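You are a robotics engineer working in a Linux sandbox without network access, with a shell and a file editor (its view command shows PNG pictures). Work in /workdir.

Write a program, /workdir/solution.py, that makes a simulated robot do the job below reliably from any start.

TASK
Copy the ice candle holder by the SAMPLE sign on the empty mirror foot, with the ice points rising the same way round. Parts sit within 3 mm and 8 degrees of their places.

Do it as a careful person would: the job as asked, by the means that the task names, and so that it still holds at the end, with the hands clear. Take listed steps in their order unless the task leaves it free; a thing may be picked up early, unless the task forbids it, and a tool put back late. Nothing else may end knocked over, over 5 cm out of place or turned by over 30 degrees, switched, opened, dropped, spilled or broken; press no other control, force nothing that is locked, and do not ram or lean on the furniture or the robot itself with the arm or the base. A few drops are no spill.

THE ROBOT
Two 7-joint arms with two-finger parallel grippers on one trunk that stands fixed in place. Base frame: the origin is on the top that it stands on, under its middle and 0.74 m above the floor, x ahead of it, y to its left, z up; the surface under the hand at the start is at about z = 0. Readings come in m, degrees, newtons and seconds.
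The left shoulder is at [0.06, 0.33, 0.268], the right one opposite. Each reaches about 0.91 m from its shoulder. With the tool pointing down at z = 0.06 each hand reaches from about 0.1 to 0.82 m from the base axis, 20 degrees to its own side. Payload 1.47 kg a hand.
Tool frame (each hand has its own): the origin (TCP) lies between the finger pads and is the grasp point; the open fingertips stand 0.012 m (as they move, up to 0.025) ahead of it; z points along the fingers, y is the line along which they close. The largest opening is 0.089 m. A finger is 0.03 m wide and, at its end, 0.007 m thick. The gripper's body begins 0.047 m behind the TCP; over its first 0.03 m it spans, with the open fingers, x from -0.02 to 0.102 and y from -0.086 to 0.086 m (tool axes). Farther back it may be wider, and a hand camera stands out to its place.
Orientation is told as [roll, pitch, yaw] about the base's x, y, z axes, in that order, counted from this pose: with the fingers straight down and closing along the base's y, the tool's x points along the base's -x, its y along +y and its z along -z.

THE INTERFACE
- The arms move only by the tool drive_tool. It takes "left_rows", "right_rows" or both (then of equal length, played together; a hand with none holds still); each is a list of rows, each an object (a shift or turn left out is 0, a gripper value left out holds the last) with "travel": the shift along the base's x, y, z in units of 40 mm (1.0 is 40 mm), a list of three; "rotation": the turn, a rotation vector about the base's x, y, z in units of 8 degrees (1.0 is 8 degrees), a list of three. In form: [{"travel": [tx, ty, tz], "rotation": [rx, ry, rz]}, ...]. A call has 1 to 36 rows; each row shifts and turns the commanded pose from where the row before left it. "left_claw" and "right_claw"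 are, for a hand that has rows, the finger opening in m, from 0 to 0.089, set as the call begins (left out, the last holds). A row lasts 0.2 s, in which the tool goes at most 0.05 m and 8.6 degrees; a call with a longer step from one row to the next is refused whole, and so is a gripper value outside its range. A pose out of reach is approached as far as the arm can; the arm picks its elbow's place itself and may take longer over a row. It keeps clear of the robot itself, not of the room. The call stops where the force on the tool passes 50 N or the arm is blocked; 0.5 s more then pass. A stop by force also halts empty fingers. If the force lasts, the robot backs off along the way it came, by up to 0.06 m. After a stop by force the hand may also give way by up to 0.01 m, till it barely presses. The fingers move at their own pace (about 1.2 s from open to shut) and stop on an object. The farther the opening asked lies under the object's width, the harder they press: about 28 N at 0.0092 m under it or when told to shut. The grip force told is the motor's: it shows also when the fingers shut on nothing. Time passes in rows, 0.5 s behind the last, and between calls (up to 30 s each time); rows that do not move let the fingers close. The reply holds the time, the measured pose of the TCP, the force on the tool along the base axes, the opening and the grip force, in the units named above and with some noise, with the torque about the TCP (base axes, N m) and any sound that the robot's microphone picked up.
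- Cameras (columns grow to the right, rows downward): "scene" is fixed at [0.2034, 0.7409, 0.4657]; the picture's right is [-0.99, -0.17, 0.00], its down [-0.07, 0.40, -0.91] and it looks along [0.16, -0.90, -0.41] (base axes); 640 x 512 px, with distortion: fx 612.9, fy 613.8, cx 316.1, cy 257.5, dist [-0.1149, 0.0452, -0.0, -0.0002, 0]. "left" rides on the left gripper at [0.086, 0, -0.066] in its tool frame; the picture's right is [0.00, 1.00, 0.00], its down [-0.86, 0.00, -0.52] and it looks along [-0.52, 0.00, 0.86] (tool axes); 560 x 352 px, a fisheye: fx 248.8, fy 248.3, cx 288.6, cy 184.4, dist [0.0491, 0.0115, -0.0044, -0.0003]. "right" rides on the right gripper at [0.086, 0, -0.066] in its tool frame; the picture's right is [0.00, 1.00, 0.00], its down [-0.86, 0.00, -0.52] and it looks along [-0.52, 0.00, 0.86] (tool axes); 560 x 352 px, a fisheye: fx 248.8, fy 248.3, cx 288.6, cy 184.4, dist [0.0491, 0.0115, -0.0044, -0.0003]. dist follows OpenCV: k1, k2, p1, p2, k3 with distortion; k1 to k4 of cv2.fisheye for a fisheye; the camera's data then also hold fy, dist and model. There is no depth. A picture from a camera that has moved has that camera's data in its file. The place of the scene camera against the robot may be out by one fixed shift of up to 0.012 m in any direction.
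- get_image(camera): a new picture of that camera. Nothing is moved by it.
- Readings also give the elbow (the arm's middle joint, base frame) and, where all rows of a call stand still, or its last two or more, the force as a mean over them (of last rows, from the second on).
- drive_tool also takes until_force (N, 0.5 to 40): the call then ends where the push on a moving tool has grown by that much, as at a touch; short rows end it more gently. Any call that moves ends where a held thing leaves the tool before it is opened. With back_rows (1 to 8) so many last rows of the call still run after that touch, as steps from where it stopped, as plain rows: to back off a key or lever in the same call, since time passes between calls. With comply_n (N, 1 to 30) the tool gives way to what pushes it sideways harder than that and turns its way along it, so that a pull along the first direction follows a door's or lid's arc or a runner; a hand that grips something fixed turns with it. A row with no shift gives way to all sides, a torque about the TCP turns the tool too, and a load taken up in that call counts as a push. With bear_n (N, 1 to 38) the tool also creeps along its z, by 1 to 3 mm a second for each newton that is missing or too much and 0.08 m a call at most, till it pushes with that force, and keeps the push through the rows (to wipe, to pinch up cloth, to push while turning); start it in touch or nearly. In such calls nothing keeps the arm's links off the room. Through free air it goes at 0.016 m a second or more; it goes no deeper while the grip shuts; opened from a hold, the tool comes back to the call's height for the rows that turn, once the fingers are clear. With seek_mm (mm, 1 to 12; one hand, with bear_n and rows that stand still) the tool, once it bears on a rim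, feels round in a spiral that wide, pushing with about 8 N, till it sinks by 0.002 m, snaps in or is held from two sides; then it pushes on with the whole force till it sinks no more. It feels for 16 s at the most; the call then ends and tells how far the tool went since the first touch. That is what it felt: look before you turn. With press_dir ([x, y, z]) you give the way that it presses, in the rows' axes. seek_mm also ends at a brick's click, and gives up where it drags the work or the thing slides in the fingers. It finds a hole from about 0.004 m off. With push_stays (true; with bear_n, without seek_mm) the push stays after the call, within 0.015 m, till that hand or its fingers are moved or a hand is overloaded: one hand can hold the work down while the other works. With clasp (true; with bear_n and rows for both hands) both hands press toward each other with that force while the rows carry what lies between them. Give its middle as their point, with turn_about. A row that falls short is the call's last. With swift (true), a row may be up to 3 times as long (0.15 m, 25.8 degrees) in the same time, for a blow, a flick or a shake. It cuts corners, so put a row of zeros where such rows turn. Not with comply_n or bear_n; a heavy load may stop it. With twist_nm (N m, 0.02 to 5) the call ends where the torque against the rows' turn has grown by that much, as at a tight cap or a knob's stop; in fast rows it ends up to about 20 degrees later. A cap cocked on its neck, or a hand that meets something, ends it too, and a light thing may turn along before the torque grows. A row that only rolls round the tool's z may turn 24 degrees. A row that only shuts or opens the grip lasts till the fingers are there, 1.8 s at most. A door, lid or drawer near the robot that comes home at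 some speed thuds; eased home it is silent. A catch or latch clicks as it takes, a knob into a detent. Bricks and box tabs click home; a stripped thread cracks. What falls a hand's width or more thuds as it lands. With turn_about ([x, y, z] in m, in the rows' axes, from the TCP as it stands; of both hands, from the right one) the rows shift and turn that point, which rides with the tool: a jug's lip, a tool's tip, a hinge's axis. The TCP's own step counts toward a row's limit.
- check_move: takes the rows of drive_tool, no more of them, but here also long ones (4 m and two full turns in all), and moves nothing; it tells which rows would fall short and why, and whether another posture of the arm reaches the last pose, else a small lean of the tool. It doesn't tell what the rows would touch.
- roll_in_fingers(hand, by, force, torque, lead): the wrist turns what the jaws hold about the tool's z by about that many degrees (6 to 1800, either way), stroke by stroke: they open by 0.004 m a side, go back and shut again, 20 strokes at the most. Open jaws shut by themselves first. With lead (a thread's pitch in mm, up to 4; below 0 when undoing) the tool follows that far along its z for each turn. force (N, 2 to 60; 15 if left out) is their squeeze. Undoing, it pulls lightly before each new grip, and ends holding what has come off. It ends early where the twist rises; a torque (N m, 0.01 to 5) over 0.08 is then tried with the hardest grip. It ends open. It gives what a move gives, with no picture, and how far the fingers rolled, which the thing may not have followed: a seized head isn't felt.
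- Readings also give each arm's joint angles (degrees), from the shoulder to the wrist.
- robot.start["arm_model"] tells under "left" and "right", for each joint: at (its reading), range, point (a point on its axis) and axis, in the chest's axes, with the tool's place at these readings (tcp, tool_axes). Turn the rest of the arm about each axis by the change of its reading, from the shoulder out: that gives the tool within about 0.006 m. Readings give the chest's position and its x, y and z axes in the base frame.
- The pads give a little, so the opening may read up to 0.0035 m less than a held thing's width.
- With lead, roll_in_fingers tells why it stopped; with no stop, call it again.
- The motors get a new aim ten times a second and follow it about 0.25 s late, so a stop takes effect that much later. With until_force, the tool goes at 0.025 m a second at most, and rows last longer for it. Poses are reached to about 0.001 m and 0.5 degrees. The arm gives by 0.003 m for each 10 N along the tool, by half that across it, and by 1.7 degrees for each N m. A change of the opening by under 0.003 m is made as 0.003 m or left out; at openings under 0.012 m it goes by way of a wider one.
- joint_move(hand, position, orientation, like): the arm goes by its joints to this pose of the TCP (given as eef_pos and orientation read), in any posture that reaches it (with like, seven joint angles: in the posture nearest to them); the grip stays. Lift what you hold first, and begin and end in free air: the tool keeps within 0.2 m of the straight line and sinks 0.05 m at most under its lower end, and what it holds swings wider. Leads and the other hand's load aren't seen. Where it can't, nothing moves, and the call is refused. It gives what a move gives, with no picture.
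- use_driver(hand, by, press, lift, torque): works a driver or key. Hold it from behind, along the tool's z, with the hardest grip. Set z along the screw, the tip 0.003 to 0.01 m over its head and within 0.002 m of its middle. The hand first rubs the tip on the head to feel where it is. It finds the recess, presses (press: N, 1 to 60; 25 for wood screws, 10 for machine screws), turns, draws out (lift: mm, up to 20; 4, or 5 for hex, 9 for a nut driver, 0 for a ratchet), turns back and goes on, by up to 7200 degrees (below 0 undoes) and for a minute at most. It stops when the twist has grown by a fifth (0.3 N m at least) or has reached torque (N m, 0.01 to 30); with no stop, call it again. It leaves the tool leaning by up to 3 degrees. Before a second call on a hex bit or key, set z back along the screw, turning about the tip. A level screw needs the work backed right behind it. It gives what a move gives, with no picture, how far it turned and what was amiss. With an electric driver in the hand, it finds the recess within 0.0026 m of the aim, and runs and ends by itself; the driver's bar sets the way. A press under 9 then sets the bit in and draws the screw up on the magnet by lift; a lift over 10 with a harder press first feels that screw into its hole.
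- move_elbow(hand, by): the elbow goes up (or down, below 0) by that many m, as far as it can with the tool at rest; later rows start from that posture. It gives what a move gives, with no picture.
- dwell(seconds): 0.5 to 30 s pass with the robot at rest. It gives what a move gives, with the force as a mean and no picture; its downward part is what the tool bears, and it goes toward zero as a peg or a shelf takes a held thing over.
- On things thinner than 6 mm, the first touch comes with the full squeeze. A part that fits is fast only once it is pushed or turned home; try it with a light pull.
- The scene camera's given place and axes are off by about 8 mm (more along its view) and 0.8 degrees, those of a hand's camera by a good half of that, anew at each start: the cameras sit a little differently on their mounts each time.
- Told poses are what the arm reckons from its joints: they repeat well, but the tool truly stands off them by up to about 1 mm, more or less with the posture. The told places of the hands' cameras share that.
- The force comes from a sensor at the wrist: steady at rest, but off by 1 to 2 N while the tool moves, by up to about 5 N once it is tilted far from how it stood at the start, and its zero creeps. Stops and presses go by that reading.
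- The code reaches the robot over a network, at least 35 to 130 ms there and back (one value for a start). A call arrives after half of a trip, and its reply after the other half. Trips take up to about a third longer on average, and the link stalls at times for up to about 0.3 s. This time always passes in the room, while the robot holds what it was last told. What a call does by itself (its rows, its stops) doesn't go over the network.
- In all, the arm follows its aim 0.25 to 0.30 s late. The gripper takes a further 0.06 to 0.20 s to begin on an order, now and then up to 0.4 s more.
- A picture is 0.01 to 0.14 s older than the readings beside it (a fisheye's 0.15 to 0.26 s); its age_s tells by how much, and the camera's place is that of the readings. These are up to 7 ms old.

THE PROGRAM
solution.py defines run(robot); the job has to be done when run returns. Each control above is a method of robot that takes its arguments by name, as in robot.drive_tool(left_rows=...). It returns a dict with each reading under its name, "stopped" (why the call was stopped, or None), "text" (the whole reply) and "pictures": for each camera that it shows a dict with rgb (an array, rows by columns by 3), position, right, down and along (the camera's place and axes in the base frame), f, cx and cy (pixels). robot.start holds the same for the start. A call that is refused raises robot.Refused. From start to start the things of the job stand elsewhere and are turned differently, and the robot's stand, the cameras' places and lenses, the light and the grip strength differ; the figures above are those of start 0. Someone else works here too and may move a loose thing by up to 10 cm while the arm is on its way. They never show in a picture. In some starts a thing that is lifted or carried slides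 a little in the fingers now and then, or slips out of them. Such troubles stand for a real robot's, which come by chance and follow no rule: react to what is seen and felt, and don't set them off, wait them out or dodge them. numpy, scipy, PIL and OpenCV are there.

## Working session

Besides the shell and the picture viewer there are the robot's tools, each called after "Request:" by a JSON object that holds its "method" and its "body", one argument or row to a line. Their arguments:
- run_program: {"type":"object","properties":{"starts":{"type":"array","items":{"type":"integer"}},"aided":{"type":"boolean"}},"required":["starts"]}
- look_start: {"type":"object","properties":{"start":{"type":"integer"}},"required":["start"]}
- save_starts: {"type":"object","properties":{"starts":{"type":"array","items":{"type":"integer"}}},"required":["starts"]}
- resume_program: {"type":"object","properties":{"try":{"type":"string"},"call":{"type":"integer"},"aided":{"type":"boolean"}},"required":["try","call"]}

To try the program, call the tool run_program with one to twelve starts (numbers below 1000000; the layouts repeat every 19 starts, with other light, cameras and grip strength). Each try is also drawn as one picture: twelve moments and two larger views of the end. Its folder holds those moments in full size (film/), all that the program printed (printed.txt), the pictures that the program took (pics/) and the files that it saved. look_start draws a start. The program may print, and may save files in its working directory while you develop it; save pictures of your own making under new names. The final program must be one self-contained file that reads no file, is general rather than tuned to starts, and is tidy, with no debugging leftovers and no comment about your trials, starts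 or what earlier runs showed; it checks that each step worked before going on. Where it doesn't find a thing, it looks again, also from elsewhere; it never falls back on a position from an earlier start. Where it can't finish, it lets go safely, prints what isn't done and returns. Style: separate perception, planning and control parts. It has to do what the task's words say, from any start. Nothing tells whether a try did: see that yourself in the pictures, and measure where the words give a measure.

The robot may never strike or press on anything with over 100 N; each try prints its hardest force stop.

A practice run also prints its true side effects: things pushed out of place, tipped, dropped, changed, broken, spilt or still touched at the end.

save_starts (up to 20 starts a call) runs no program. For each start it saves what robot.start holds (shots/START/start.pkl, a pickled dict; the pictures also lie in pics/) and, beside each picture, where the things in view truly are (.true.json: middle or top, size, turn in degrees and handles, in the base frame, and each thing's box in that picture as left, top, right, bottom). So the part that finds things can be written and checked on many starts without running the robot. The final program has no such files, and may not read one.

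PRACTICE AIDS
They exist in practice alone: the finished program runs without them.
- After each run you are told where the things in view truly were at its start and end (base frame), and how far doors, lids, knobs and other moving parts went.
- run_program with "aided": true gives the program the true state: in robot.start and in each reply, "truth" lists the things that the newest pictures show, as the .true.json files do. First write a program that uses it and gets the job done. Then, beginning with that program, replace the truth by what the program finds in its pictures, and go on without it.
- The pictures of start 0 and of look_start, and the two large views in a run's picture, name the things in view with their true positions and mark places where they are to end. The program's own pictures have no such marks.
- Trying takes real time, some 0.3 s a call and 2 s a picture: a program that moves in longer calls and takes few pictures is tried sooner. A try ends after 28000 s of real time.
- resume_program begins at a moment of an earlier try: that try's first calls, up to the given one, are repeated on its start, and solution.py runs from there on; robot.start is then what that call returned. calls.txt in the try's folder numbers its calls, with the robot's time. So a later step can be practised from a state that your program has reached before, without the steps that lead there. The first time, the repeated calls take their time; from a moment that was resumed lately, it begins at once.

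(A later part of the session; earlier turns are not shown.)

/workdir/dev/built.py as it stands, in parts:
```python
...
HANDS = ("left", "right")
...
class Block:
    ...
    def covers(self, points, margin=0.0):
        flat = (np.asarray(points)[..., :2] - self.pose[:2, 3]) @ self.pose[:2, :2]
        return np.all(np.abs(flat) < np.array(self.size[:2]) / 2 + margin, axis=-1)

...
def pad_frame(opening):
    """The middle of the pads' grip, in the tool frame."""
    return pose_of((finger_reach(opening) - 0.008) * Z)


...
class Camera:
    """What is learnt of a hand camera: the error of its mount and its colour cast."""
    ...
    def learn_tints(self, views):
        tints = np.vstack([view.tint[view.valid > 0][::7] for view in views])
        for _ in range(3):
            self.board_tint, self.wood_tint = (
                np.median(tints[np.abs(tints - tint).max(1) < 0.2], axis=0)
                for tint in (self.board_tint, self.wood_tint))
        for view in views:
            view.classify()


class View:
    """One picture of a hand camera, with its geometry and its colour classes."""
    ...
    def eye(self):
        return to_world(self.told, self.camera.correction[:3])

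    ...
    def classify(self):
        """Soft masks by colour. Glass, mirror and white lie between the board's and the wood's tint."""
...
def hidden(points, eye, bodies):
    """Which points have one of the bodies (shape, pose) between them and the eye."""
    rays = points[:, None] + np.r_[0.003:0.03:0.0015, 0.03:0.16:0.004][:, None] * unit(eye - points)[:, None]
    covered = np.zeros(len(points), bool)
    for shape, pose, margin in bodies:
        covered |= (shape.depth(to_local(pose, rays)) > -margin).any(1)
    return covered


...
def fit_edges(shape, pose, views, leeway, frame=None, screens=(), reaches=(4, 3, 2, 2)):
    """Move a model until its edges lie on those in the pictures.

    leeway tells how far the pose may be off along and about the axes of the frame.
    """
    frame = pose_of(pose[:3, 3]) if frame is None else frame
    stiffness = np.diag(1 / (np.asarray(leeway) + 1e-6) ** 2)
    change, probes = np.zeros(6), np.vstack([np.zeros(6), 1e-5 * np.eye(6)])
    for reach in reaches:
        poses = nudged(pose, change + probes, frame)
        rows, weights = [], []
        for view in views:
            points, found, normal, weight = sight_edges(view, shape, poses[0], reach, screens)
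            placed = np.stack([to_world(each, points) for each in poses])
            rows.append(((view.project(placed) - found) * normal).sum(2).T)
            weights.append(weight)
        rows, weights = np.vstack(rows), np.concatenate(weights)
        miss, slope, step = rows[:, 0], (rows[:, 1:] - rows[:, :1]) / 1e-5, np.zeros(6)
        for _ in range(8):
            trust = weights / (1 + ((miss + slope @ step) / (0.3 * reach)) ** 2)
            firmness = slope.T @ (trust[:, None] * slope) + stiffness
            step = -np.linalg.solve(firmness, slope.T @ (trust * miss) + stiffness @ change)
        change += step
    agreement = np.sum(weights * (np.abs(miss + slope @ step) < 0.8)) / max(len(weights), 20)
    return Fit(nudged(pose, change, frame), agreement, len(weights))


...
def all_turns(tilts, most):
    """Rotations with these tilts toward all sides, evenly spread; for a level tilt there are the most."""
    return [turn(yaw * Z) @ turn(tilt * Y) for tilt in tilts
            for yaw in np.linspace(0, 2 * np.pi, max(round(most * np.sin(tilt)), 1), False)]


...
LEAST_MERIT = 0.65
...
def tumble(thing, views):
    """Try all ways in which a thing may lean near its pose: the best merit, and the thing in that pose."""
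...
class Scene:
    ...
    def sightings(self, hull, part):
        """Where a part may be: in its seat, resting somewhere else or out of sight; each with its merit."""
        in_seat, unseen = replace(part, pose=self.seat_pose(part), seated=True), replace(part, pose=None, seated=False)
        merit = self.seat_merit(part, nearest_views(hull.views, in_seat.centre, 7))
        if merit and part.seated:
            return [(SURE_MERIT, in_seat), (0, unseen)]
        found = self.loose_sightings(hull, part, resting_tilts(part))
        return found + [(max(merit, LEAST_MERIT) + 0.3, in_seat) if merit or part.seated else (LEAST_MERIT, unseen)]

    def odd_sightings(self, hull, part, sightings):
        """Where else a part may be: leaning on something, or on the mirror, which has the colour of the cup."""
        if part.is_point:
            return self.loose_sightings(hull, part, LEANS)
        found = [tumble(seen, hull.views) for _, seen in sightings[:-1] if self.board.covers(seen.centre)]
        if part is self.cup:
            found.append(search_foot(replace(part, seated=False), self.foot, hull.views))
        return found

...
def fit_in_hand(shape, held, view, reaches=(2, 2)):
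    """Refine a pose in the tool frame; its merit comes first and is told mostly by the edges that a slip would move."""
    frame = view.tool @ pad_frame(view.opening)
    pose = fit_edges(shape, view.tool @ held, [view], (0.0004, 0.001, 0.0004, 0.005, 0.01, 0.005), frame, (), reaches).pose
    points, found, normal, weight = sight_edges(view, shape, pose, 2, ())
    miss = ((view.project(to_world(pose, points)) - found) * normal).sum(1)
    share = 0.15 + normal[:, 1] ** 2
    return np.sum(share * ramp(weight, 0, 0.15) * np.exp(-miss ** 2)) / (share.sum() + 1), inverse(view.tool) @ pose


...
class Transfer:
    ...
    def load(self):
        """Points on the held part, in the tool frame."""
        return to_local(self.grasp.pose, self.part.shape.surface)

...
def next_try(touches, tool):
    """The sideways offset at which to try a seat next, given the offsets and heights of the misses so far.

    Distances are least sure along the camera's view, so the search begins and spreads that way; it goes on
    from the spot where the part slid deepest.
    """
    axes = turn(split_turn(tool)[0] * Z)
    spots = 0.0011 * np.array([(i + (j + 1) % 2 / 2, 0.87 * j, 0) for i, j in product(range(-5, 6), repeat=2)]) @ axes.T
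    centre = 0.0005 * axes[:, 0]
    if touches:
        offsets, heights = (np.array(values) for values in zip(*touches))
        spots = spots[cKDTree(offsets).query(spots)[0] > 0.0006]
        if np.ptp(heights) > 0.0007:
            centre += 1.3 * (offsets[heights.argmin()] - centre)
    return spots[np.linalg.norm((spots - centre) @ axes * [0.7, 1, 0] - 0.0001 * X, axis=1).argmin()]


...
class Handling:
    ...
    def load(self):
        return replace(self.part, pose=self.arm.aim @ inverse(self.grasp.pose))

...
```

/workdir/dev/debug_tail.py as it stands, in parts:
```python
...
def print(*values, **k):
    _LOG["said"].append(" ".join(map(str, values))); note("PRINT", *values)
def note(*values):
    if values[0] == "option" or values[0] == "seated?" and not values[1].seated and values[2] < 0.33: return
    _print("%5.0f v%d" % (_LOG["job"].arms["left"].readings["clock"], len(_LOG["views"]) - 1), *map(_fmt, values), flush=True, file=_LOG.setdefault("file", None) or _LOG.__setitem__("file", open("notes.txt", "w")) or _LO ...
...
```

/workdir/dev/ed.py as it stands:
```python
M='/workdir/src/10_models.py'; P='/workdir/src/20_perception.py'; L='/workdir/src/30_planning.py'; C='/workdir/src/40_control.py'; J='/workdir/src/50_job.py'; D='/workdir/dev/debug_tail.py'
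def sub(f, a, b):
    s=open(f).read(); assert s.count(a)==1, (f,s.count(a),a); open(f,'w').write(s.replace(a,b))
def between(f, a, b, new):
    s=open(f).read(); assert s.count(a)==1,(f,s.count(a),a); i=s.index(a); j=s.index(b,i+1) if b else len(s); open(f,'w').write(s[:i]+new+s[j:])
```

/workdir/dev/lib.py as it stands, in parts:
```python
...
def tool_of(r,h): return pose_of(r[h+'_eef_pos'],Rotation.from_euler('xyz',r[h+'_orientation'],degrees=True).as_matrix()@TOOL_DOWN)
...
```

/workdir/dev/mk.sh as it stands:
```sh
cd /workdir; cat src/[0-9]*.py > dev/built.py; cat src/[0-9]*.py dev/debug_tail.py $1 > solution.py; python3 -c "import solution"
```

Request:
{"method": "resume_program", "body": {
  "try": "021_start64",
  "call": 307,
  "aided": true
}}

```text
start 64: the program ran to its end; ended at 722 s after 66 calls; force stops 0; side effects: none; picture: runs/028_start64/film.png
truly, at the start (base frame, m): empty mirror foot middle [0.364, 0.022, 0.02], turned -90.0 degrees; stemmed candle cup middle [0.388, -0.271, 0.039], turned -115.0 degrees; purple tea light middle [0.478, -0.269, 0.028], turned 20.0 degrees; clear ice point middle [0.181, 0.173, 0.021], turned 47.0 degrees; teal ice point middle [0.245, 0.297, 0.035], turned 103.0 degrees; clear ice point middle [0.233, -0.167, 0.041], turned 46.0 degrees; teal ice point middle [0.25, 0.079, 0.047], turned 103.0 degrees; clear ice point middle [0.299, -0.223, 0.057], turned -90.0 degrees; teal ice point middle [0.299, -0.103, 0.063], turned -90.0 degrees; goblet stand middle [0.414, -0.113, 0.018], turned -90.0 degrees; right ice rack middle [0.299, -0.163, 0.016], turned -90.0 degrees; finished ice candle holder middle [0.454, 0.187, 0.064], turned -90.0 degrees; sample sign middle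 [0.339, 0.217, 0.022], turned -90.0 degrees; blue project board middle [0.374, 0.022, 0.004], turned -90.0 degrees; left ice rack middle [0.264, 0.187, 0.016], turned -90.0 degrees
truly, at the end (base frame, m): empty mirror foot middle [0.364, 0.022, 0.02], turned -90.0 degrees; stemmed candle cup middle [0.364, 0.022, 0.05], turned -125.0 degrees; purple tea light middle [0.478, -0.269, 0.028], turned 20.0 degrees; clear ice point middle [0.322, 0.046, 0.04], turned 30.0 degrees; teal ice point middle [0.364, 0.07, 0.046], turned -30.0 degrees; clear ice point middle [0.405, 0.046, 0.052], turned 30.0 degrees; teal ice point middle [0.405, -0.002, 0.058], turned 90.0 degrees; clear ice point middle [0.299, -0.223, 0.057], turned -90.0 degrees; teal ice point middle [0.299, -0.103, 0.063], turned -90.0 degrees; red tape gun middle [0.162, 0.699, 0.029], turned 10.0 degrees; sample sign middle [0.339, 0.217, 0.022], turned -90.0 degrees; finished ice candle holder middle [0.454, 0.187, 0.064], turned -90.0 degrees
real 167 s, 24 pictures Not done. Not in place: 90 mm clear ice point, 102 mm teal ice point, tea light.
```

Request:
{"method": "resume_program", "body": {
  "try": "021_start63",
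  "call": 433,
  "aided": true
}}

```text
start 63: the program ran to its end; ended at 1130 s after 196 calls; force stops 0; side effects: none; picture: runs/029_start63/film.png
truly, at the start (base frame, m): empty mirror foot middle [0.324, -0.02, 0.02], turned -89.0 degrees; stemmed candle cup middle [0.337, -0.279, 0.039], turned 1.0 degrees; purple tea light middle [0.456, -0.289, 0.028], turned -78.0 degrees; clear ice point middle [0.142, 0.109, 0.021], turned -87.0 degrees; teal ice point middle [0.118, 0.218, 0.027], turned 97.0 degrees; clear ice point middle [0.214, -0.162, 0.041], turned 10.0 degrees; teal ice point middle [0.157, 0.016, 0.039], turned -102.0 degrees; clear ice point middle [0.261, -0.266, 0.057], turned -89.0 degrees; teal ice point middle [0.26, -0.146, 0.063], turned -89.0 degrees; finished ice candle holder middle [0.412, 0.146, 0.064], turned -89.0 degrees; goblet stand middle [0.375, -0.155, 0.018], turned -89.0 degrees; sample sign middle [0.297, 0.175, 0.022], turned -89.0 degrees; right ice rack middle [0.261, -0.206, 0.016], turned -89.0 degrees; blue project board middle [0.334, -0.02, 0.004], turned -89.0 degrees; left ice rack middle [0.222, 0.144, 0.016], turned -89.0 degrees
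truly, at the end (base frame, m): empty mirror foot middle [0.324, -0.02, 0.02], turned -89.0 degrees; stemmed candle cup middle [0.324, -0.02, 0.05], turned 1.0 degrees; purple tea light middle [0.324, -0.021, 0.09], turned 159.0 degrees; clear ice point middle [0.282, 0.003, 0.04], turned -89.0 degrees; teal ice point middle [0.323, 0.028, 0.046], turned 91.0 degrees; clear ice point middle [0.365, 0.004, 0.052], turned 31.0 degrees; teal ice point middle [0.365, -0.043, 0.058], turned -148.0 degrees; clear ice point middle [0.261, -0.266, 0.057], turned -89.0 degrees; teal ice point middle [0.26, -0.146, 0.063], turned -89.0 degrees; red tape gun middle [0.112, 0.649, 0.029], turned 10.0 degrees; right ice rack middle [0.261, -0.206, 0.016], turned -89.0 degrees
real 342 s, 58 pictures Setback: the fingers did not close on the tea light. | Not done. Not in place: 90 mm clear ice point, 102 mm teal ice point.
```

Request:
{"method": "resume_program", "body": {
  "try": "021_start71",
  "call": 474,
  "aided": true
}}

```text
start 71: the program ran to its end; ended at 1476 s after 373 calls; force stops 0; side effects: none; picture: runs/030_start71/film.png
truly, at the start (base frame, m): empty mirror foot middle [0.359, -0.005, 0.02], turned -88.0 degrees; stemmed candle cup middle [0.371, -0.142, 0.039], turned 17.0 degrees; purple tea light middle [0.466, 0.002, 0.028], turned 13.0 degrees; clear ice point middle [0.21, 0.15, 0.029], turned 55.0 degrees; teal ice point middle [0.172, 0.225, 0.01], turned -179.0 degrees; clear ice point middle [0.3, -0.192, 0.045], turned -88.0 degrees; teal ice point middle [0.295, 0.094, 0.047], turned -78.0 degrees; clear ice point middle [0.302, -0.252, 0.057], turned -88.0 degrees; teal ice point middle [0.299, -0.132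, 0.063], turned -88.0 degrees; goblet stand middle [0.414, -0.138, 0.018], turned -88.0 degrees; right ice rack middle [0.3, -0.192, 0.016], turned -88.0 degrees; blue project board middle [0.369, -0.005, 0.004], turned -88.0 degrees; finished ice candle holder middle [0.444, 0.163, 0.064], turned -88.0 degrees; sample sign middle [0.328, 0.189, 0.022], turned -88.0 degrees; left ice rack middle [0.254, 0.157, 0.016], turned -88.0 degrees
truly, at the end (base frame, m): empty mirror foot middle [0.36, -0.005, 0.02], turned -88.0 degrees; stemmed candle cup middle [0.36, -0.005, 0.05], turned 27.0 degrees; purple tea light middle [0.359, -0.005, 0.09], turned 179.0 degrees; clear ice point middle [0.317, 0.018, 0.04], turned 32.0 degrees; teal ice point middle [0.358, 0.043, 0.046], turned 92.0 degrees; clear ice point middle [0.4, 0.02, 0.052], turned -88.0 degrees; teal ice point middle [0.402, -0.028, 0.058], turned -88.0 degrees; clear ice point middle [0.361, -0.053, 0.064], turned 32.0 degrees; teal ice point middle [0.319, -0.03, 0.07], turned -89.0 degrees; red tape gun middle [0.162, 0.699, 0.029], turned 10.0 degrees; sample sign middle [0.328, 0.189, 0.022], turned -88.0 degrees; right ice rack middle [0.299, -0.193, 0.016], turned -89.0 degrees
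real 647 s, 101 pictures Setback: the 90 mm clear ice point met something on its way down. | Setback: the 90 mm clear ice point has turned too far in the fingers. | The candle holder is built.
```

```bash
cd /workdir && grep -v "found\|seated?" runs/030_start71/notes.txt | cut -c1-230 | head -90
```

```text
  851 v-1 elbow right [0.05 -0.23 0.55] [111.3 28.5 -148.5 122.5 14.7 82.5 -14.4]
  852 v-1 elbow now [0.03 -0.25 0.55] [121.5 26.0 -155.9 122.7 10.5 81.4 -10.3] [-0.08 0.60 0.05]
  866 v3 elbow left [-0.13 0.42 0.48] [20.3 -53.4 -24.7 159.9 -6.5 64.7 -63.8]
  867 v3 elbow now [-0.13 0.36 0.50] [6.5 -49.7 -12.6 159.9 5.1 64.6 -74.4] [-0.36 -0.37 0.29]
  870 v4 elbow left [-0.19 0.32 0.42] [5.5 -66.1 40.8 160.1 32.0 67.5 20.2]
  871 v4 elbow now [-0.11 0.44 0.49] [37.1 -52.0 14.6 162.1 0.60 58.7 47.4] [0.24 0.30 -0.10]
  884 v7 elbow right [-0.05 -0.26 0.53] [162.6 33.9 -136.4 139.8 30.2 82.3 -160.2]
  885 v7 elbow now [-0.05 -0.28 0.54] [169.3 31.0 -141.6 140.1 27.1 80.2 -156.9] [0.06 -0.02 0.00]
  888 v8 elbow right [-0.19 -0.20 0.36] [159.7 78.2 -134.4 154.7 59.6 99.4 -100.3]
  889 v8 elbow now [-0.19 -0.27 0.42] [173.1 66.6 -138.9 156.2 52.4 85.9 -92.6] [0.12 0.19 -0.35]
  891 v9 elbow right [-0.04 -0.16 0.49] [134.8 46.2 -115.2 133.6 57.6 76.3 -96.3]
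  892 v9 elbow now [-0.00 -0.27 0.55] [164.8 22.2 -134.5 136.6 34.7 56.7 -79.6] [-0.15 -0.16 -0.20]
  895 v10 elbow right [-0.08 -0.18 0.48] [139.9 53.6 -154.1 157.5 36.4 77.3 -103.9]
  896 v10 elbow now [-0.11 -0.24 0.50] [155.9 49.4 -166.5 158.5 26.6 70.8 -94.2] [-0.12 0.15 0.75]
  899 v11 elbow right [-0.20 -0.18 0.27] [156.6 95.5 -129.4 156.5 56.0 94.7 -3.9]
  900 v11 elbow now [-0.21 -0.26 0.37] [173.7 76.3 -132.7 158.8 43.2 76.2 9.5] [0.29 -0.05 -0.35]
  902 v12 elbow right [-0.03 -0.12 0.46] [125.8 53.0 -108.5 131.8 49.9 62.7 2.5]
  904 v12 elbow now [0.01 -0.26 0.55] [153.3 20.5 -125.3 135.4 10.3 45.2 31.5] [-0.01 0.02 -0.65]
  906 v13 elbow right [-0.10 -0.20 0.48] [151.2 52.1 -142.7 155.9 18.2 62.3 50.9]
  907 v13 elbow now [-0.10 -0.30 0.52] [175.2 43.2 -163.6 156.5 -2.8 59.7 69.1] [0.05 0.13 0.35]
  907 v13 survey foot 0.3876
  907 v13 first pass 42 mm clear ice point 1.451
  907 v13 first pass 54 mm teal ice point 1.619
  907 v13 first pass 66 mm clear ice point 1.55
  907 v13 first pass 78 mm teal ice point 1.672
  907 v13 first pass 90 mm clear ice point 0.6905
  907 v13 first pass 102 mm teal ice point 0.7518
  907 v13 first pass candle cup 0.95
  907 v13 first pass tea light 1.472
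  907 v13 plan 90 mm clear ice point lay 2020 right lay cost 5.49 open 0.041 len 0.018 pick [301.0 -185.8 66.3] yaw 92 lean [-0.55 -32.3] place [388.6 -226.1 42.0] yaw 120 lean [0.00 10.0]
  930 v14 close 0.652 0.5812 90 mm cle at [300.4 -173.6 46.8] tilt 132.1 | err [0.43 -6.6 -3.2] true tilt 48 up [-0.74 0.02 -0.67]
  934 v15 close 0.6233 0.4723 90 mm cle at [299.5 -174.5 43.0] tilt 133.2 | err [-0.47 -7.5 -7.0] true tilt 48 up [-0.37 0.63 -0.68]
  942 v15 grip 0.0228 0.02309 [0.27 -0.07 0.75] [-0.20 -0.50 0.70]
  948 v16 in hand [0.08 0.59 0.22] [0.01 0.13 -0.03] 0.2348 0.2781 0.0224 90 mm cle at [481.8 -382.9 147.3] tilt 89.7 | err [5.8 -9.9 0.33] true tilt 92
  960 v18 stopped  [-0.40 -0.10 0.10] [0.04 -0.04 0.00]
  960 v18 down [-0.54 -0.27 1.5]
  964 v19 elbow right [-0.04 -0.19 0.51] [140.6 40.2 -120.3 147.8 29.6 56.0 57.0]
  975 v19 elbow now [-0.01 -0.30 0.56] [173.2 23.4 -150.8 149.3 1.6 49.7 79.4] [-0.30 0.20 0.22]
  975 v19 plan 90 mm clear ice point stand 9210 right stand cost 3.11 open 0.041 len 0.019 pick [404.5 -253.6 38.8] yaw 120 lean [0.00 -30.0] place [477.6 -214.0 78.0] yaw 120 lean [0.00 60.0]
  977 v20 close 0.774 0.5293 90 mm cle at [393.9 -231.3 18.7] tilt 91.2 | err [5.9 -9.3 0.67] true tilt 90 up [-1.00 0.05 -0.02]
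  981 v21 close 0.7897 0.5227 90 mm cle at [393.1 -231.8 18.1] tilt 90.4 | err [5.1 -9.8 0.07] true tilt 90 up [-0.54 0.84 -0.01]
  987 v21 grip 0.0231 0.02309 [-0.01 -0.32 0.02] [-0.70 0.20 0.10]
  993 v22 in hand [-0.11 0.48 -0.04] [-0.01 0.08 -0.00] 0.2392 0.3479 0.0231 90 mm cle at [578.2 -232.0 182.3] tilt 0.3 | err [0.17 -0.04 11.3] true tilt 179
 1003 v24 stopped  [-0.50 -1.1 1.1] [0.12 0.06 0.05]
 1003 v24 down [-0.69 -0.55 10.7]
 1007 v25 in hand [-0.08 0.27 -0.01] [0.00 0.12 0.02] 0.3262 0.3409 0.0231 90 mm cle at [577.9 -232.4 181.3] tilt 0.3 | err [-0.12 -0.37 10.3] true tilt 180
 1017 v27 stopped  [-1.0 -1.0 1.5] [0.18 0.08 0.09]
 1017 v27 down [0.59 0.04 10.8]
 1021 v28 in hand [-0.03 0.10 -0.03] [-0.01 0.03 -0.02] 0.3744 0.391 0.0231 90 mm cle at [578.3 -232.1 181.9] tilt 0.1 | err [-0.70 -0.08 10.9] true tilt 180
 1030 v29 stopped  [-0.80 -1.0 1.5] [0.21 0.08 0.09]
 1030 v29 TROUBLE the 90 mm clear ice point met something on its way down
 1030 v29 elbow right [0.27 -0.34 0.48] [164.5 -38.6 -117.6 128.3 -83.5 97.5 154.4]
 1031 v29 elbow now [0.25 -0.32 0.50] [171.0 -32.2 -125.7 128.6 -79.6 90.8 153.6] [-0.00 -0.30 0.00]
 1031 v29 aside right stand cost 4.00 open 0.041 len 0.020 pick [478.9 -214.0 89.0] yaw 120 lean [0.36 60.0] place [499.2 -204.4 78.5] yaw -90 lean [-0.01 59.8]
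 1033 v29 SOUND heard: thud, thud
 1038 v29 stopped stopped in row 21 (right hand): the held thing left the tool; the commanded pose is now the measured one [-1.8 -0.40 0.70] [-0.07 -0.20 -0.17]
 1042 v30 PRINT Setback: the 90 mm clear ice point met something on its way down.
 1042 v30 elbow right [0.25 -0.48 0.44] [131.4 -47.7 -128.4 96.3 -152.2 -60.4 68.1]
 1044 v30 elbow now [0.26 -0.39 0.48] [160.4 -35.5 -171.8 100.4 -124.0 -74.2 46.4] [-0.30 -0.17 0.10]
 1050 v32 elbow right [-0.04 -0.23 0.53] [150.2 35.1 -131.1 144.2 -134.3 -65.3 80.4]
 1051 v32 elbow now [-0.01 -0.29 0.56] [175.2 23.2 -146.5 141.5 -147.6 -55.9 97.2] [0.60 -0.30 -0.09]
 1058 v35 elbow right [-0.07 -0.10 0.41] [128.2 67.0 -123.7 142.5 -126.6 -75.7 166.2]
 1060 v35 elbow now [-0.07 -0.13 0.45] [134.3 57.9 -123.1 141.0 -132.8 -68.4 174.0] [-0.17 0.14 0.18]
 1062 v36 elbow right [0.14 -0.08 0.41] [83.8 62.9 -99.7 103.5 -117.4 -77.4 175.4]
 1063 v36 elbow now [0.14 -0.08 0.41] [83.9 62.9 -99.7 103.5 -117.4 -77.4 175.4] [0.03 0.20 0.10]
 1065 v36 short [18.6 18.0 -0.69] [-0.20 -0.10 0.20] clock: 1064.6
left_eef_pos: [0.3774, 0.4989, 0.3304]
left_orientation: [0.1, -0.1, -151.8]
left_wrist_force: [0.4, 0.0, 0.2]
left_wrist_torque: [0.03, 0.08, 0.02]
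left_grip_width: 0.0884
left_grip_for
 1065 v36 moved again [11.5 9.6 0.21] [71.4 86.4 -121.5 133.3 -114.0 -94.4 175.6] [-0.30 -0.60 0.30] clock: 1065.3
left_eef_pos: [0.3774, 0.4989, 0.3304]
left_orientation: [0.1, -0.1, -151.8]
left_wrist_force: [0.0, 0.0, 0.4]
left_wrist_torque: [0.03, 0.03, 0.02]
left_grip_width: 0.0884
left_grip_for
 1065 v37 elbow right [0.20 -0.07 0.31] [71.4 86.4 -121.5 133.3 -114.0 -94.4 175.6]
 1066 v37 elbow now [0.20 -0.07 0.31] [71.4 86.4 -121.4 133.3 -113.9 -94.4 175.6] [0.10 0.30 -0.70]
 1069 v37 elbow right [0.24 -0.27 0.50] [34.0 39.6 -101.5 96.0 -141.3 -92.9 139.4]
 1070 v37 elbow now [0.16 -0.33 0.55] [30.0 15.2 -72.0 92.9 -165.3 -82.8 164.8] [-0.33 0.20 -0.10]
 1076 v38 elbow left [0.05 0.46 0.54] [70.6 -33.1 -38.4 144.6 -8.1 71.2 -120.0]
 1077 v38 elbow now [0.02 0.42 0.55] [52.9 -27.7 -22.8 144.7 1.0 70.6 -128.8] [-0.27 0.17 0.71]
 1084 v41 elbow left [-0.13 0.38 0.50] [8.6 -49.7 -17.9 161.7 0.20 60.5 -66.1]
 1086 v41 elbow now [-0.12 0.34 0.50] [-0.60 -48.1 -9.4 161.6 8.1 61.0 -73.0] [-0.54 -0.02 -0.04]
 1088 v42 elbow left [-0.19 0.29 0.43] [0.30 -64.8 44.1 160.4 33.6 65.7 24.0]
 1090 v42 elbow now [-0.10 0.43 0.50] [35.9 -48.5 12.8 162.4 -2.9 56.5 54.7] [0.02 -0.06 0.10]
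 1094 v44 survey foot 0.4046
```

```bash
cd /workdir && grep -l CRASH runs/*/notes.txt runs/*/printed.txt | head; for f in $(grep -l CRASH runs/*/notes.txt | head -8); do echo $f; grep -A30 CRASH $f | tail -3; done; python3 -m pyflakes --version; python3 -m pycodestyle --version; python3 --version; python3 -c "import numpy, scipy, cv2; print(numpy.__version__, scipy.__version__, cv2.__version__)"; grep -h "Warning" runs/*/printed.txt | sort | uniq -c | head
```

```text
Python 3.13.15
2.3.5 1.16.1 4.12.0
python3.13: No module named pyflakes
python3.13: No module named pycodestyle
```

```bash
cd /workdir/dev && ls ../shots | tr '\n' ' '; cat data.py; cat > t49.py <<'EOF'
from lg import *
import os
rows=[]
for s in sorted(os.listdir('/workdir/shots'),key=int):
    r=pickle.load(open(f'/workdir/shots/{s}/start.pkl','rb'))
    for h in HANDS:
        c=Camera(); v=View(r['pictures'][h],c,tool_of(r,h),0.089); c.learn_tints([v])
        rows.append((int(s),*c.board_tint,*c.wood_tint,np.median(v.rgb[v.masks['board']*v.valid>0.9]),np.median(v.rgb[v.masks['wood']*v.valid>0.9].max(1))))
rows=np.array(rows); print(len(rows)); print(np.percentile(rows[:,1:],[0,5,50,95,100],axis=0)); print(rows[rows[:,1:].argmin(0),0],rows[rows[:,1:].argmax(0),0])
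EOF
python3 t49.py
```

```text
0 1 10 11 12 13 14 15 16 17 18 2 3 4 5 6 7 8 9 import pickle,json,glob,numpy as np
def truth(s):
    seen={}
    for c in ['scene','left','right']:
        for t in json.load(open(f'/workdir/shots/{s%19}/pics/000_{c}.true.json'))['things']: seen[(t['name'],tuple(t['size']))]=t
    return list(seen.values())
def tget(T,name,L=None): return [t for t in T if name in t['name'] and (L is None or abs(t['size'][2]-L)<.002)][0]
38
[[ -0.43  -0.06   0.33   0.04  64.18 139.34]
 [ -0.39  -0.05   0.38   0.05  69.76 152.25]
 [ -0.32  -0.04   0.44   0.07  76.45 170.5 ]
 [ -0.22  -0.02   0.52   0.08  85.53 192.69]
 [ -0.16  -0.02   0.58   0.08  86.46 213.85]]
[2. 2. 2. 2. 5. 5.] [17.  7. 17. 17. 12. 12.]
```

Request:
{"method": "save_starts", "body": {
  "starts": [5000,5001,5002,5003,5004,5005,5006,5007,5008,5009,5010,5011,5012,5013,5014,5015,5016,5017,5018,5019]
}}

```text
shots/5000: start.pkl, pics/000_scene.true.json, pics/000_right.true.json, pics/000_left.true.json
shots/5001: start.pkl, pics/000_scene.true.json, pics/000_right.true.json, pics/000_left.true.json
shots/5002: start.pkl, pics/000_scene.true.json, pics/000_right.true.json, pics/000_left.true.json
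shots/5003: start.pkl, pics/000_scene.true.json, pics/000_right.true.json, pics/000_left.true.json
shots/5004: start.pkl, pics/000_scene.true.json, pics/000_right.true.json, pics/000_left.true.json
shots/5005: start.pkl, pics/000_scene.true.json, pics/000_right.true.json, pics/000_left.true.json
shots/5006: start.pkl, pics/000_scene.true.json, pics/000_right.true.json, pics/000_left.true.json
shots/5007: start.pkl, pics/000_scene.true.json, pics/000_right.true.json, pics/000_left.true.json
shots/5008: start.pkl, pics/000_scene.true.json, pics/000_right.true.json, pics/000_left.true.json
shots/5009: start.pkl, pics/000_scene.true.json, pics/000_right.true.json, pics/000_left.true.json
shots/5010: start.pkl, pics/000_scene.true.json, pics/000_right.true.json, pics/000_left.true.json
shots/5011: start.pkl, pics/000_scene.true.json, pics/000_right.true.json, pics/000_left.true.json
shots/5012: start.pkl, pics/000_scene.true.json, pics/000_right.true.json, pics/000_left.true.json
shots/5013: start.pkl, pics/000_scene.true.json, pics/000_right.true.json, pics/000_left.true.json
shots/5014: start.pkl, pics/000_scene.true.json, pics/000_right.true.json, pics/000_left.true.json
shots/5015: start.pkl, pics/000_scene.true.json, pics/000_right.true.json, pics/000_left.true.json
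shots/5016: start.pkl, pics/000_scene.true.json, pics/000_right.true.json, pics/000_left.true.json
shots/5017: start.pkl, pics/000_scene.true.json, pics/000_right.true.json, pics/000_left.true.json
shots/5018: start.pkl, pics/000_scene.true.json, pics/000_right.true.json, pics/000_left.true.json
shots/5019: start.pkl, pics/000_scene.true.json, pics/000_right.true.json, pics/000_left.true.json
```

Request:
{"method": "save_starts", "body": {
  "starts": [5020,5021,5022,5023,5024,5025,5026,5027,5028,5029,5030,5031,5032,5033,5034,5035,5036,5037,5038,5039]
}}

```text
shots/5020: start.pkl, pics/000_scene.true.json, pics/000_right.true.json, pics/000_left.true.json
shots/5021: start.pkl, pics/000_scene.true.json, pics/000_right.true.json, pics/000_left.true.json
shots/5022: start.pkl, pics/000_scene.true.json, pics/000_right.true.json, pics/000_left.true.json
shots/5023: start.pkl, pics/000_scene.true.json, pics/000_right.true.json, pics/000_left.true.json
shots/5024: start.pkl, pics/000_scene.true.json, pics/000_right.true.json, pics/000_left.true.json
shots/5025: start.pkl, pics/000_scene.true.json, pics/000_right.true.json, pics/000_left.true.json
shots/5026: start.pkl, pics/000_scene.true.json, pics/000_right.true.json, pics/000_left.true.json
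shots/5027: start.pkl, pics/000_scene.true.json, pics/000_right.true.json, pics/000_left.true.json
shots/5028: start.pkl, pics/000_scene.true.json, pics/000_right.true.json, pics/000_left.true.json
shots/5029: start.pkl, pics/000_scene.true.json, pics/000_right.true.json, pics/000_left.true.json
shots/5030: start.pkl, pics/000_scene.true.json, pics/000_right.true.json, pics/000_left.true.json
shots/5031: start.pkl, pics/000_scene.true.json, pics/000_right.true.json, pics/000_left.true.json
shots/5032: start.pkl, pics/000_scene.true.json, pics/000_right.true.json, pics/000_left.true.json
shots/5033: start.pkl, pics/000_scene.true.json, pics/000_right.true.json, pics/000_left.true.json
shots/5034: start.pkl, pics/000_scene.true.json, pics/000_right.true.json, pics/000_left.true.json
shots/5035: start.pkl, pics/000_scene.true.json, pics/000_right.true.json, pics/000_left.true.json
shots/5036: start.pkl, pics/000_scene.true.json, pics/000_right.true.json, pics/000_left.true.json
shots/5037: start.pkl, pics/000_scene.true.json, pics/000_right.true.json, pics/000_left.true.json
shots/5038: start.pkl, pics/000_scene.true.json, pics/000_right.true.json, pics/000_left.true.json
shots/5039: start.pkl, pics/000_scene.true.json, pics/000_right.true.json, pics/000_left.true.json
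```

Request:
{"method": "save_starts", "body": {
  "starts": [5040,5041,5042,5043,5044,5045,5046,5047,5048,5049,5050,5051,5052,5053,5054,5055,5056,5057,5058,5059]
}}

```text
shots/5040: start.pkl, pics/000_scene.true.json, pics/000_right.true.json, pics/000_left.true.json
shots/5041: start.pkl, pics/000_scene.true.json, pics/000_right.true.json, pics/000_left.true.json
shots/5042: start.pkl, pics/000_scene.true.json, pics/000_right.true.json, pics/000_left.true.json
shots/5043: start.pkl, pics/000_scene.true.json, pics/000_right.true.json, pics/000_left.true.json
shots/5044: start.pkl, pics/000_scene.true.json, pics/000_right.true.json, pics/000_left.true.json
shots/5045: start.pkl, pics/000_scene.true.json, pics/000_right.true.json, pics/000_left.true.json
shots/5046: start.pkl, pics/000_scene.true.json, pics/000_right.true.json, pics/000_left.true.json
shots/5047: start.pkl, pics/000_scene.true.json, pics/000_right.true.json, pics/000_left.true.json
shots/5048: start.pkl, pics/000_scene.true.json, pics/000_right.true.json, pics/000_left.true.json
shots/5049: start.pkl, pics/000_scene.true.json, pics/000_right.true.json, pics/000_left.true.json
shots/5050: start.pkl, pics/000_scene.true.json, pics/000_right.true.json, pics/000_left.true.json
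shots/5051: start.pkl, pics/000_scene.true.json, pics/000_right.true.json, pics/000_left.true.json
shots/5052: start.pkl, pics/000_scene.true.json, pics/000_right.true.json, pics/000_left.true.json
shots/5053: start.pkl, pics/000_scene.true.json, pics/000_right.true.json, pics/000_left.true.json
shots/5054: start.pkl, pics/000_scene.true.json, pics/000_right.true.json, pics/000_left.true.json
shots/5055: start.pkl, pics/000_scene.true.json, pics/000_right.true.json, pics/000_left.true.json
shots/5056: start.pkl, pics/000_scene.true.json, pics/000_right.true.json, pics/000_left.true.json
shots/5057: start.pkl, pics/000_scene.true.json, pics/000_right.true.json, pics/000_left.true.json
shots/5058: start.pkl, pics/000_scene.true.json, pics/000_right.true.json, pics/000_left.true.json
shots/5059: start.pkl, pics/000_scene.true.json, pics/000_right.true.json, pics/000_left.true.json
```

Request:
{"method": "save_starts", "body": {
  "starts": [5060,5061,5062,5063,5064,5065,5066,5067,5068,5069,5070,5071,5072,5073,5074,5075,5076,5077,5078,5079]
}}

```text
shots/5060: start.pkl, pics/000_scene.true.json, pics/000_right.true.json, pics/000_left.true.json
shots/5061: start.pkl, pics/000_scene.true.json, pics/000_right.true.json, pics/000_left.true.json
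shots/5062: start.pkl, pics/000_scene.true.json, pics/000_right.true.json, pics/000_left.true.json
shots/5063: start.pkl, pics/000_scene.true.json, pics/000_right.true.json, pics/000_left.true.json
shots/5064: start.pkl, pics/000_scene.true.json, pics/000_right.true.json, pics/000_left.true.json
shots/5065: start.pkl, pics/000_scene.true.json, pics/000_right.true.json, pics/000_left.true.json
shots/5066: start.pkl, pics/000_scene.true.json, pics/000_right.true.json, pics/000_left.true.json
shots/5067: start.pkl, pics/000_scene.true.json, pics/000_right.true.json, pics/000_left.true.json
shots/5068: start.pkl, pics/000_scene.true.json, pics/000_right.true.json, pics/000_left.true.json
shots/5069: start.pkl, pics/000_scene.true.json, pics/000_right.true.json, pics/000_left.true.json
shots/5070: start.pkl, pics/000_scene.true.json, pics/000_right.true.json, pics/000_left.true.json
shots/5071: start.pkl, pics/000_scene.true.json, pics/000_right.true.json, pics/000_left.true.json
shots/5072: start.pkl, pics/000_scene.true.json, pics/000_right.true.json, pics/000_left.true.json
shots/5073: start.pkl, pics/000_scene.true.json, pics/000_right.true.json, pics/000_left.true.json
shots/5074: start.pkl, pics/000_scene.true.json, pics/000_right.true.json, pics/000_left.true.json
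shots/5075: start.pkl, pics/000_scene.true.json, pics/000_right.true.json, pics/000_left.true.json
shots/5076: start.pkl, pics/000_scene.true.json, pics/000_right.true.json, pics/000_left.true.json
shots/5077: start.pkl, pics/000_scene.true.json, pics/000_right.true.json, pics/000_left.true.json
shots/5078: start.pkl, pics/000_scene.true.json, pics/000_right.true.json, pics/000_left.true.json
shots/5079: start.pkl, pics/000_scene.true.json, pics/000_right.true.json, pics/000_left.true.json
```

```bash
cd /workdir/dev && cat > t49.py <<'EOF'
from lg import *
import os
rows=[]
for s in sorted(os.listdir('/workdir/shots'),key=int):
    r=pickle.load(open(f'/workdir/shots/{s}/start.pkl','rb'))
    for h in HANDS:
        c=Camera(); v=View(r['pictures'][h],c,tool_of(r,h),0.089); c.learn_tints([v])
        raw=np.float32(r['pictures'][h]['rgb']).mean(2); b=cv2.erode(np.uint8(v.masks['board']*v.valid>0.9),np.ones((7,7)))>0
        grain=np.std((raw-cv2.GaussianBlur(raw,(0,0),1.5))[b]); e=v.valid>0
        g=lambda im: np.percentile(np.hypot(*np.gradient(im))[e],99.5)
        rows.append((int(s),*c.board_tint,*c.wood_tint,np.median(raw[b]),np.median(v.rgb[v.masks['wood']*v.valid>0.9].max(1)),grain,g(raw)/g(cv2.GaussianBlur(raw,(0,0),1.5)),np.mean(raw[e]>245)*100))
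rows=np.array(rows); print(len(rows)); print(np.percentile(rows[:,1:],[0,5,50,95,100],axis=0)); print(rows[np.argsort(rows[:,1:],0)[[0,1,-2,-1]],0])
print(np.percentile(rows[:38,1:],[0,100],axis=0))
EOF
python3 t49.py
```

```text
198
[[ -0.5   -0.07   0.28   0.04  60.   125.98   0.61   1.45   0.  ]
 [ -0.36  -0.05   0.38   0.05  71.23 149.15   0.72   1.59   0.  ]
 [ -0.29  -0.03   0.46   0.07  81.   173.59   1.19   1.92   0.02]
 [ -0.22  -0.02   0.53   0.08  91.33 197.68   2.03   2.25   0.44]
 [ -0.15  -0.01   0.59   0.09 101.33 213.85   2.21   2.36   2.13]]
[[5027. 5002. 5027. 5002. 5034. 5034. 5059. 5037.    0.]
 [   2.    2.    2.    2. 5046. 5046.   17. 5003.    3.]
 [  17. 5001. 5058. 5001. 5014. 5042. 5060. 5020. 5067.]
 [5058. 5078. 5066. 5078. 5079.   12.    2. 5073. 5018.]]
[[ -0.43  -0.06   0.33   0.04  66.67 139.34   0.63   1.5    0.  ]
 [ -0.16  -0.02   0.58   0.08  90.33 213.85   2.21   2.24   0.48]]
```

```bash
cd /workdir/dev && export OMP_NUM_THREADS=1; cat > /tmp/e5.py <<'EOF'
from ed import *
sub(P, '''        for _ in range(3):
            self.board_tint, self.wood_tint = (
                np.median(tints[np.abs(tints - tint).max(1) < 0.2], axis=0)''', '''        for reach in (0.35, 0.2, 0.2, 0.2):
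            self.board_tint, self.wood_tint = (
                np.median(tints[np.abs(tints - tint).max(1) < reach], axis=0)''')
sub(P, '''        rows, weights = [], []
''', '''        rows, weights = [np.zeros((0, len(probes)))], [np.zeros(0)]
''')
sub(P, '''        return found + [(max(merit, LEAST_MERIT) + 0.3, in_seat) if merit or part.seated else (LEAST_MERIT, unseen)]
''', '''        if merit or part.seated:
            found.append((max(merit, LEAST_MERIT) + 0.3, in_seat))
        return found + [(LEAST_MERIT, unseen)]
''')
sub(P, '''        found = [tumble(seen, hull.views) for _, seen in sightings[:-1] if self.board.covers(seen.centre)]
''', '''        found = [tumble(seen, hull.views) for _, seen in sightings
                 if seen.pose is not None and not seen.seated and self.board.covers(seen.centre)]
''')
sub(P, '''    frame = view.tool @ pad_frame(view.opening)
    pose = fit_edges(shape, view.tool @ held, [view], (0.0004, 0.001, 0.0004, 0.005, 0.01, 0.005), frame, (), reaches).pose
''', '''    frame, leeway = view.tool @ pad_frame(view.opening), (0.0004, 0.001, 0.0004, 0.005, 0.01, 0.005)
    pose = fit_edges(shape, view.tool @ held, [view], leeway, frame, (), reaches).pose
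''')
sub(L, '''    spots = 0.0011 * np.array([(i + (j + 1) % 2 / 2, 0.87 * j, 0) for i, j in product(range(-5, 6), repeat=2)]) @ axes.T
    centre = 0.0005 * axes[:, 0]
''', '''    lattice = np.array([(i + (j + 1) % 2 / 2, 0.87 * j, 0) for i, j in product(range(-5, 6), repeat=2)])
    spots, centre = 0.0011 * lattice @ axes.T, 0.0005 * axes[:, 0]
''')
sub(P, '''    """Which points have one of the bodies (shape, pose) between them and the eye."""''', '''    """Which points have one of the bodies (shape, pose, margin) between them and the eye."""''')
sub(P, '''    """Rotations with these tilts toward all sides, evenly spread; for a level tilt there are the most."""''', '''    """Rotations that tilt the z axis by these angles toward all sides, at most so many for each."""''')
EOF
PYTHONPATH=. python3 /tmp/e5.py; sh mk.sh; cd /workdir/dev; python3 t49.py | head -6; python3 sv.py 018_start51 020_start42:0; sed -i 's/if values\[0\] == "option" or/if values[0] in ("option", "elbow", "elbow now") or values[0] == "first pass" and values[2] > 1.05 or/' debug_tail.py; sh mk.sh
```

```text
198
[[ -0.39  -0.07   0.28   0.04  60.   125.98   0.61   1.45   0.  ]
 [ -0.36  -0.05   0.38   0.05  71.23 149.15   0.72   1.59   0.  ]
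 [ -0.29  -0.03   0.46   0.07  81.5  173.59   1.19   1.92   0.02]
 [ -0.16  -0.01   0.53   0.08  94.92 197.68   2.12   2.25   0.44]
 [  0.03   0.03   0.59   0.09 170.33 213.85   6.95   2.36   2.13]]
('018_start51', 13)  worst 0.7 blocks 4 15s
('018_start51', 34)  worst 1.0 blocks 4 11s
('018_start51', 50)  worst 0.7 blocks 4 11s
('020_start42', 13)  worst 0.9 blocks 4 48s
```

```bash
cd /workdir/dev && export OMP_NUM_THREADS=1; cat > /tmp/e6.py <<'EOF'
from ed import *
between(P, "    def learn_tints(self, views):", "class View:", '''    def learn_tints(self, views):
        """Find the tints of the table and the board; a colour cast shifts both alike."""
        tints = np.vstack([view.tint[view.valid > 0][::7] for view in views])

        def commonest_near(tint):
            for _ in range(4):
                distance = np.abs(tints - tint).max(1)
                tint = np.median(tints[distance < distance.min() + 0.2], axis=0)
            return tint

        wood = commonest_near(self.wood_tint)
        self.board_tint, self.wood_tint = commonest_near(self.board_tint + wood - self.wood_tint), wood
        for view in views:
            view.classify()


''')
EOF
PYTHONPATH=. python3 /tmp/e6.py; sh mk.sh; cd /workdir/dev; python3 t49.py | head -10; python3 sv.py 018_start51:0 012_start32; sh mk.sh
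```

```text
198
[[ -0.5   -0.07   0.28   0.04  60.   125.98   0.61   1.45   0.  ]
 [ -0.36  -0.05   0.38   0.05  71.23 149.15   0.72   1.59   0.  ]
 [ -0.29  -0.03   0.46   0.07  81.   173.59   1.19   1.92   0.02]
 [ -0.22  -0.02   0.53   0.08  91.33 197.68   2.03   2.25   0.44]
 [ -0.15  -0.01   0.59   0.09 101.33 213.85   2.21   2.36   2.13]]
[[5027. 5002. 5027. 5002. 5034. 5034. 5059. 5037.    0.]
 [   2.    2.    2.    2. 5046. 5046.   17. 5003.    3.]
 [  17. 5001. 5058. 5001. 5014. 5042. 5060. 5020. 5067.]
 [5058. 5078. 5066. 5078. 5079.   12.    2. 5073. 5018.]]
('018_start51', 13)  worst 0.7 blocks 4 14s
('012_start32', 13)  worst 1.2 blocks 4 14s
```

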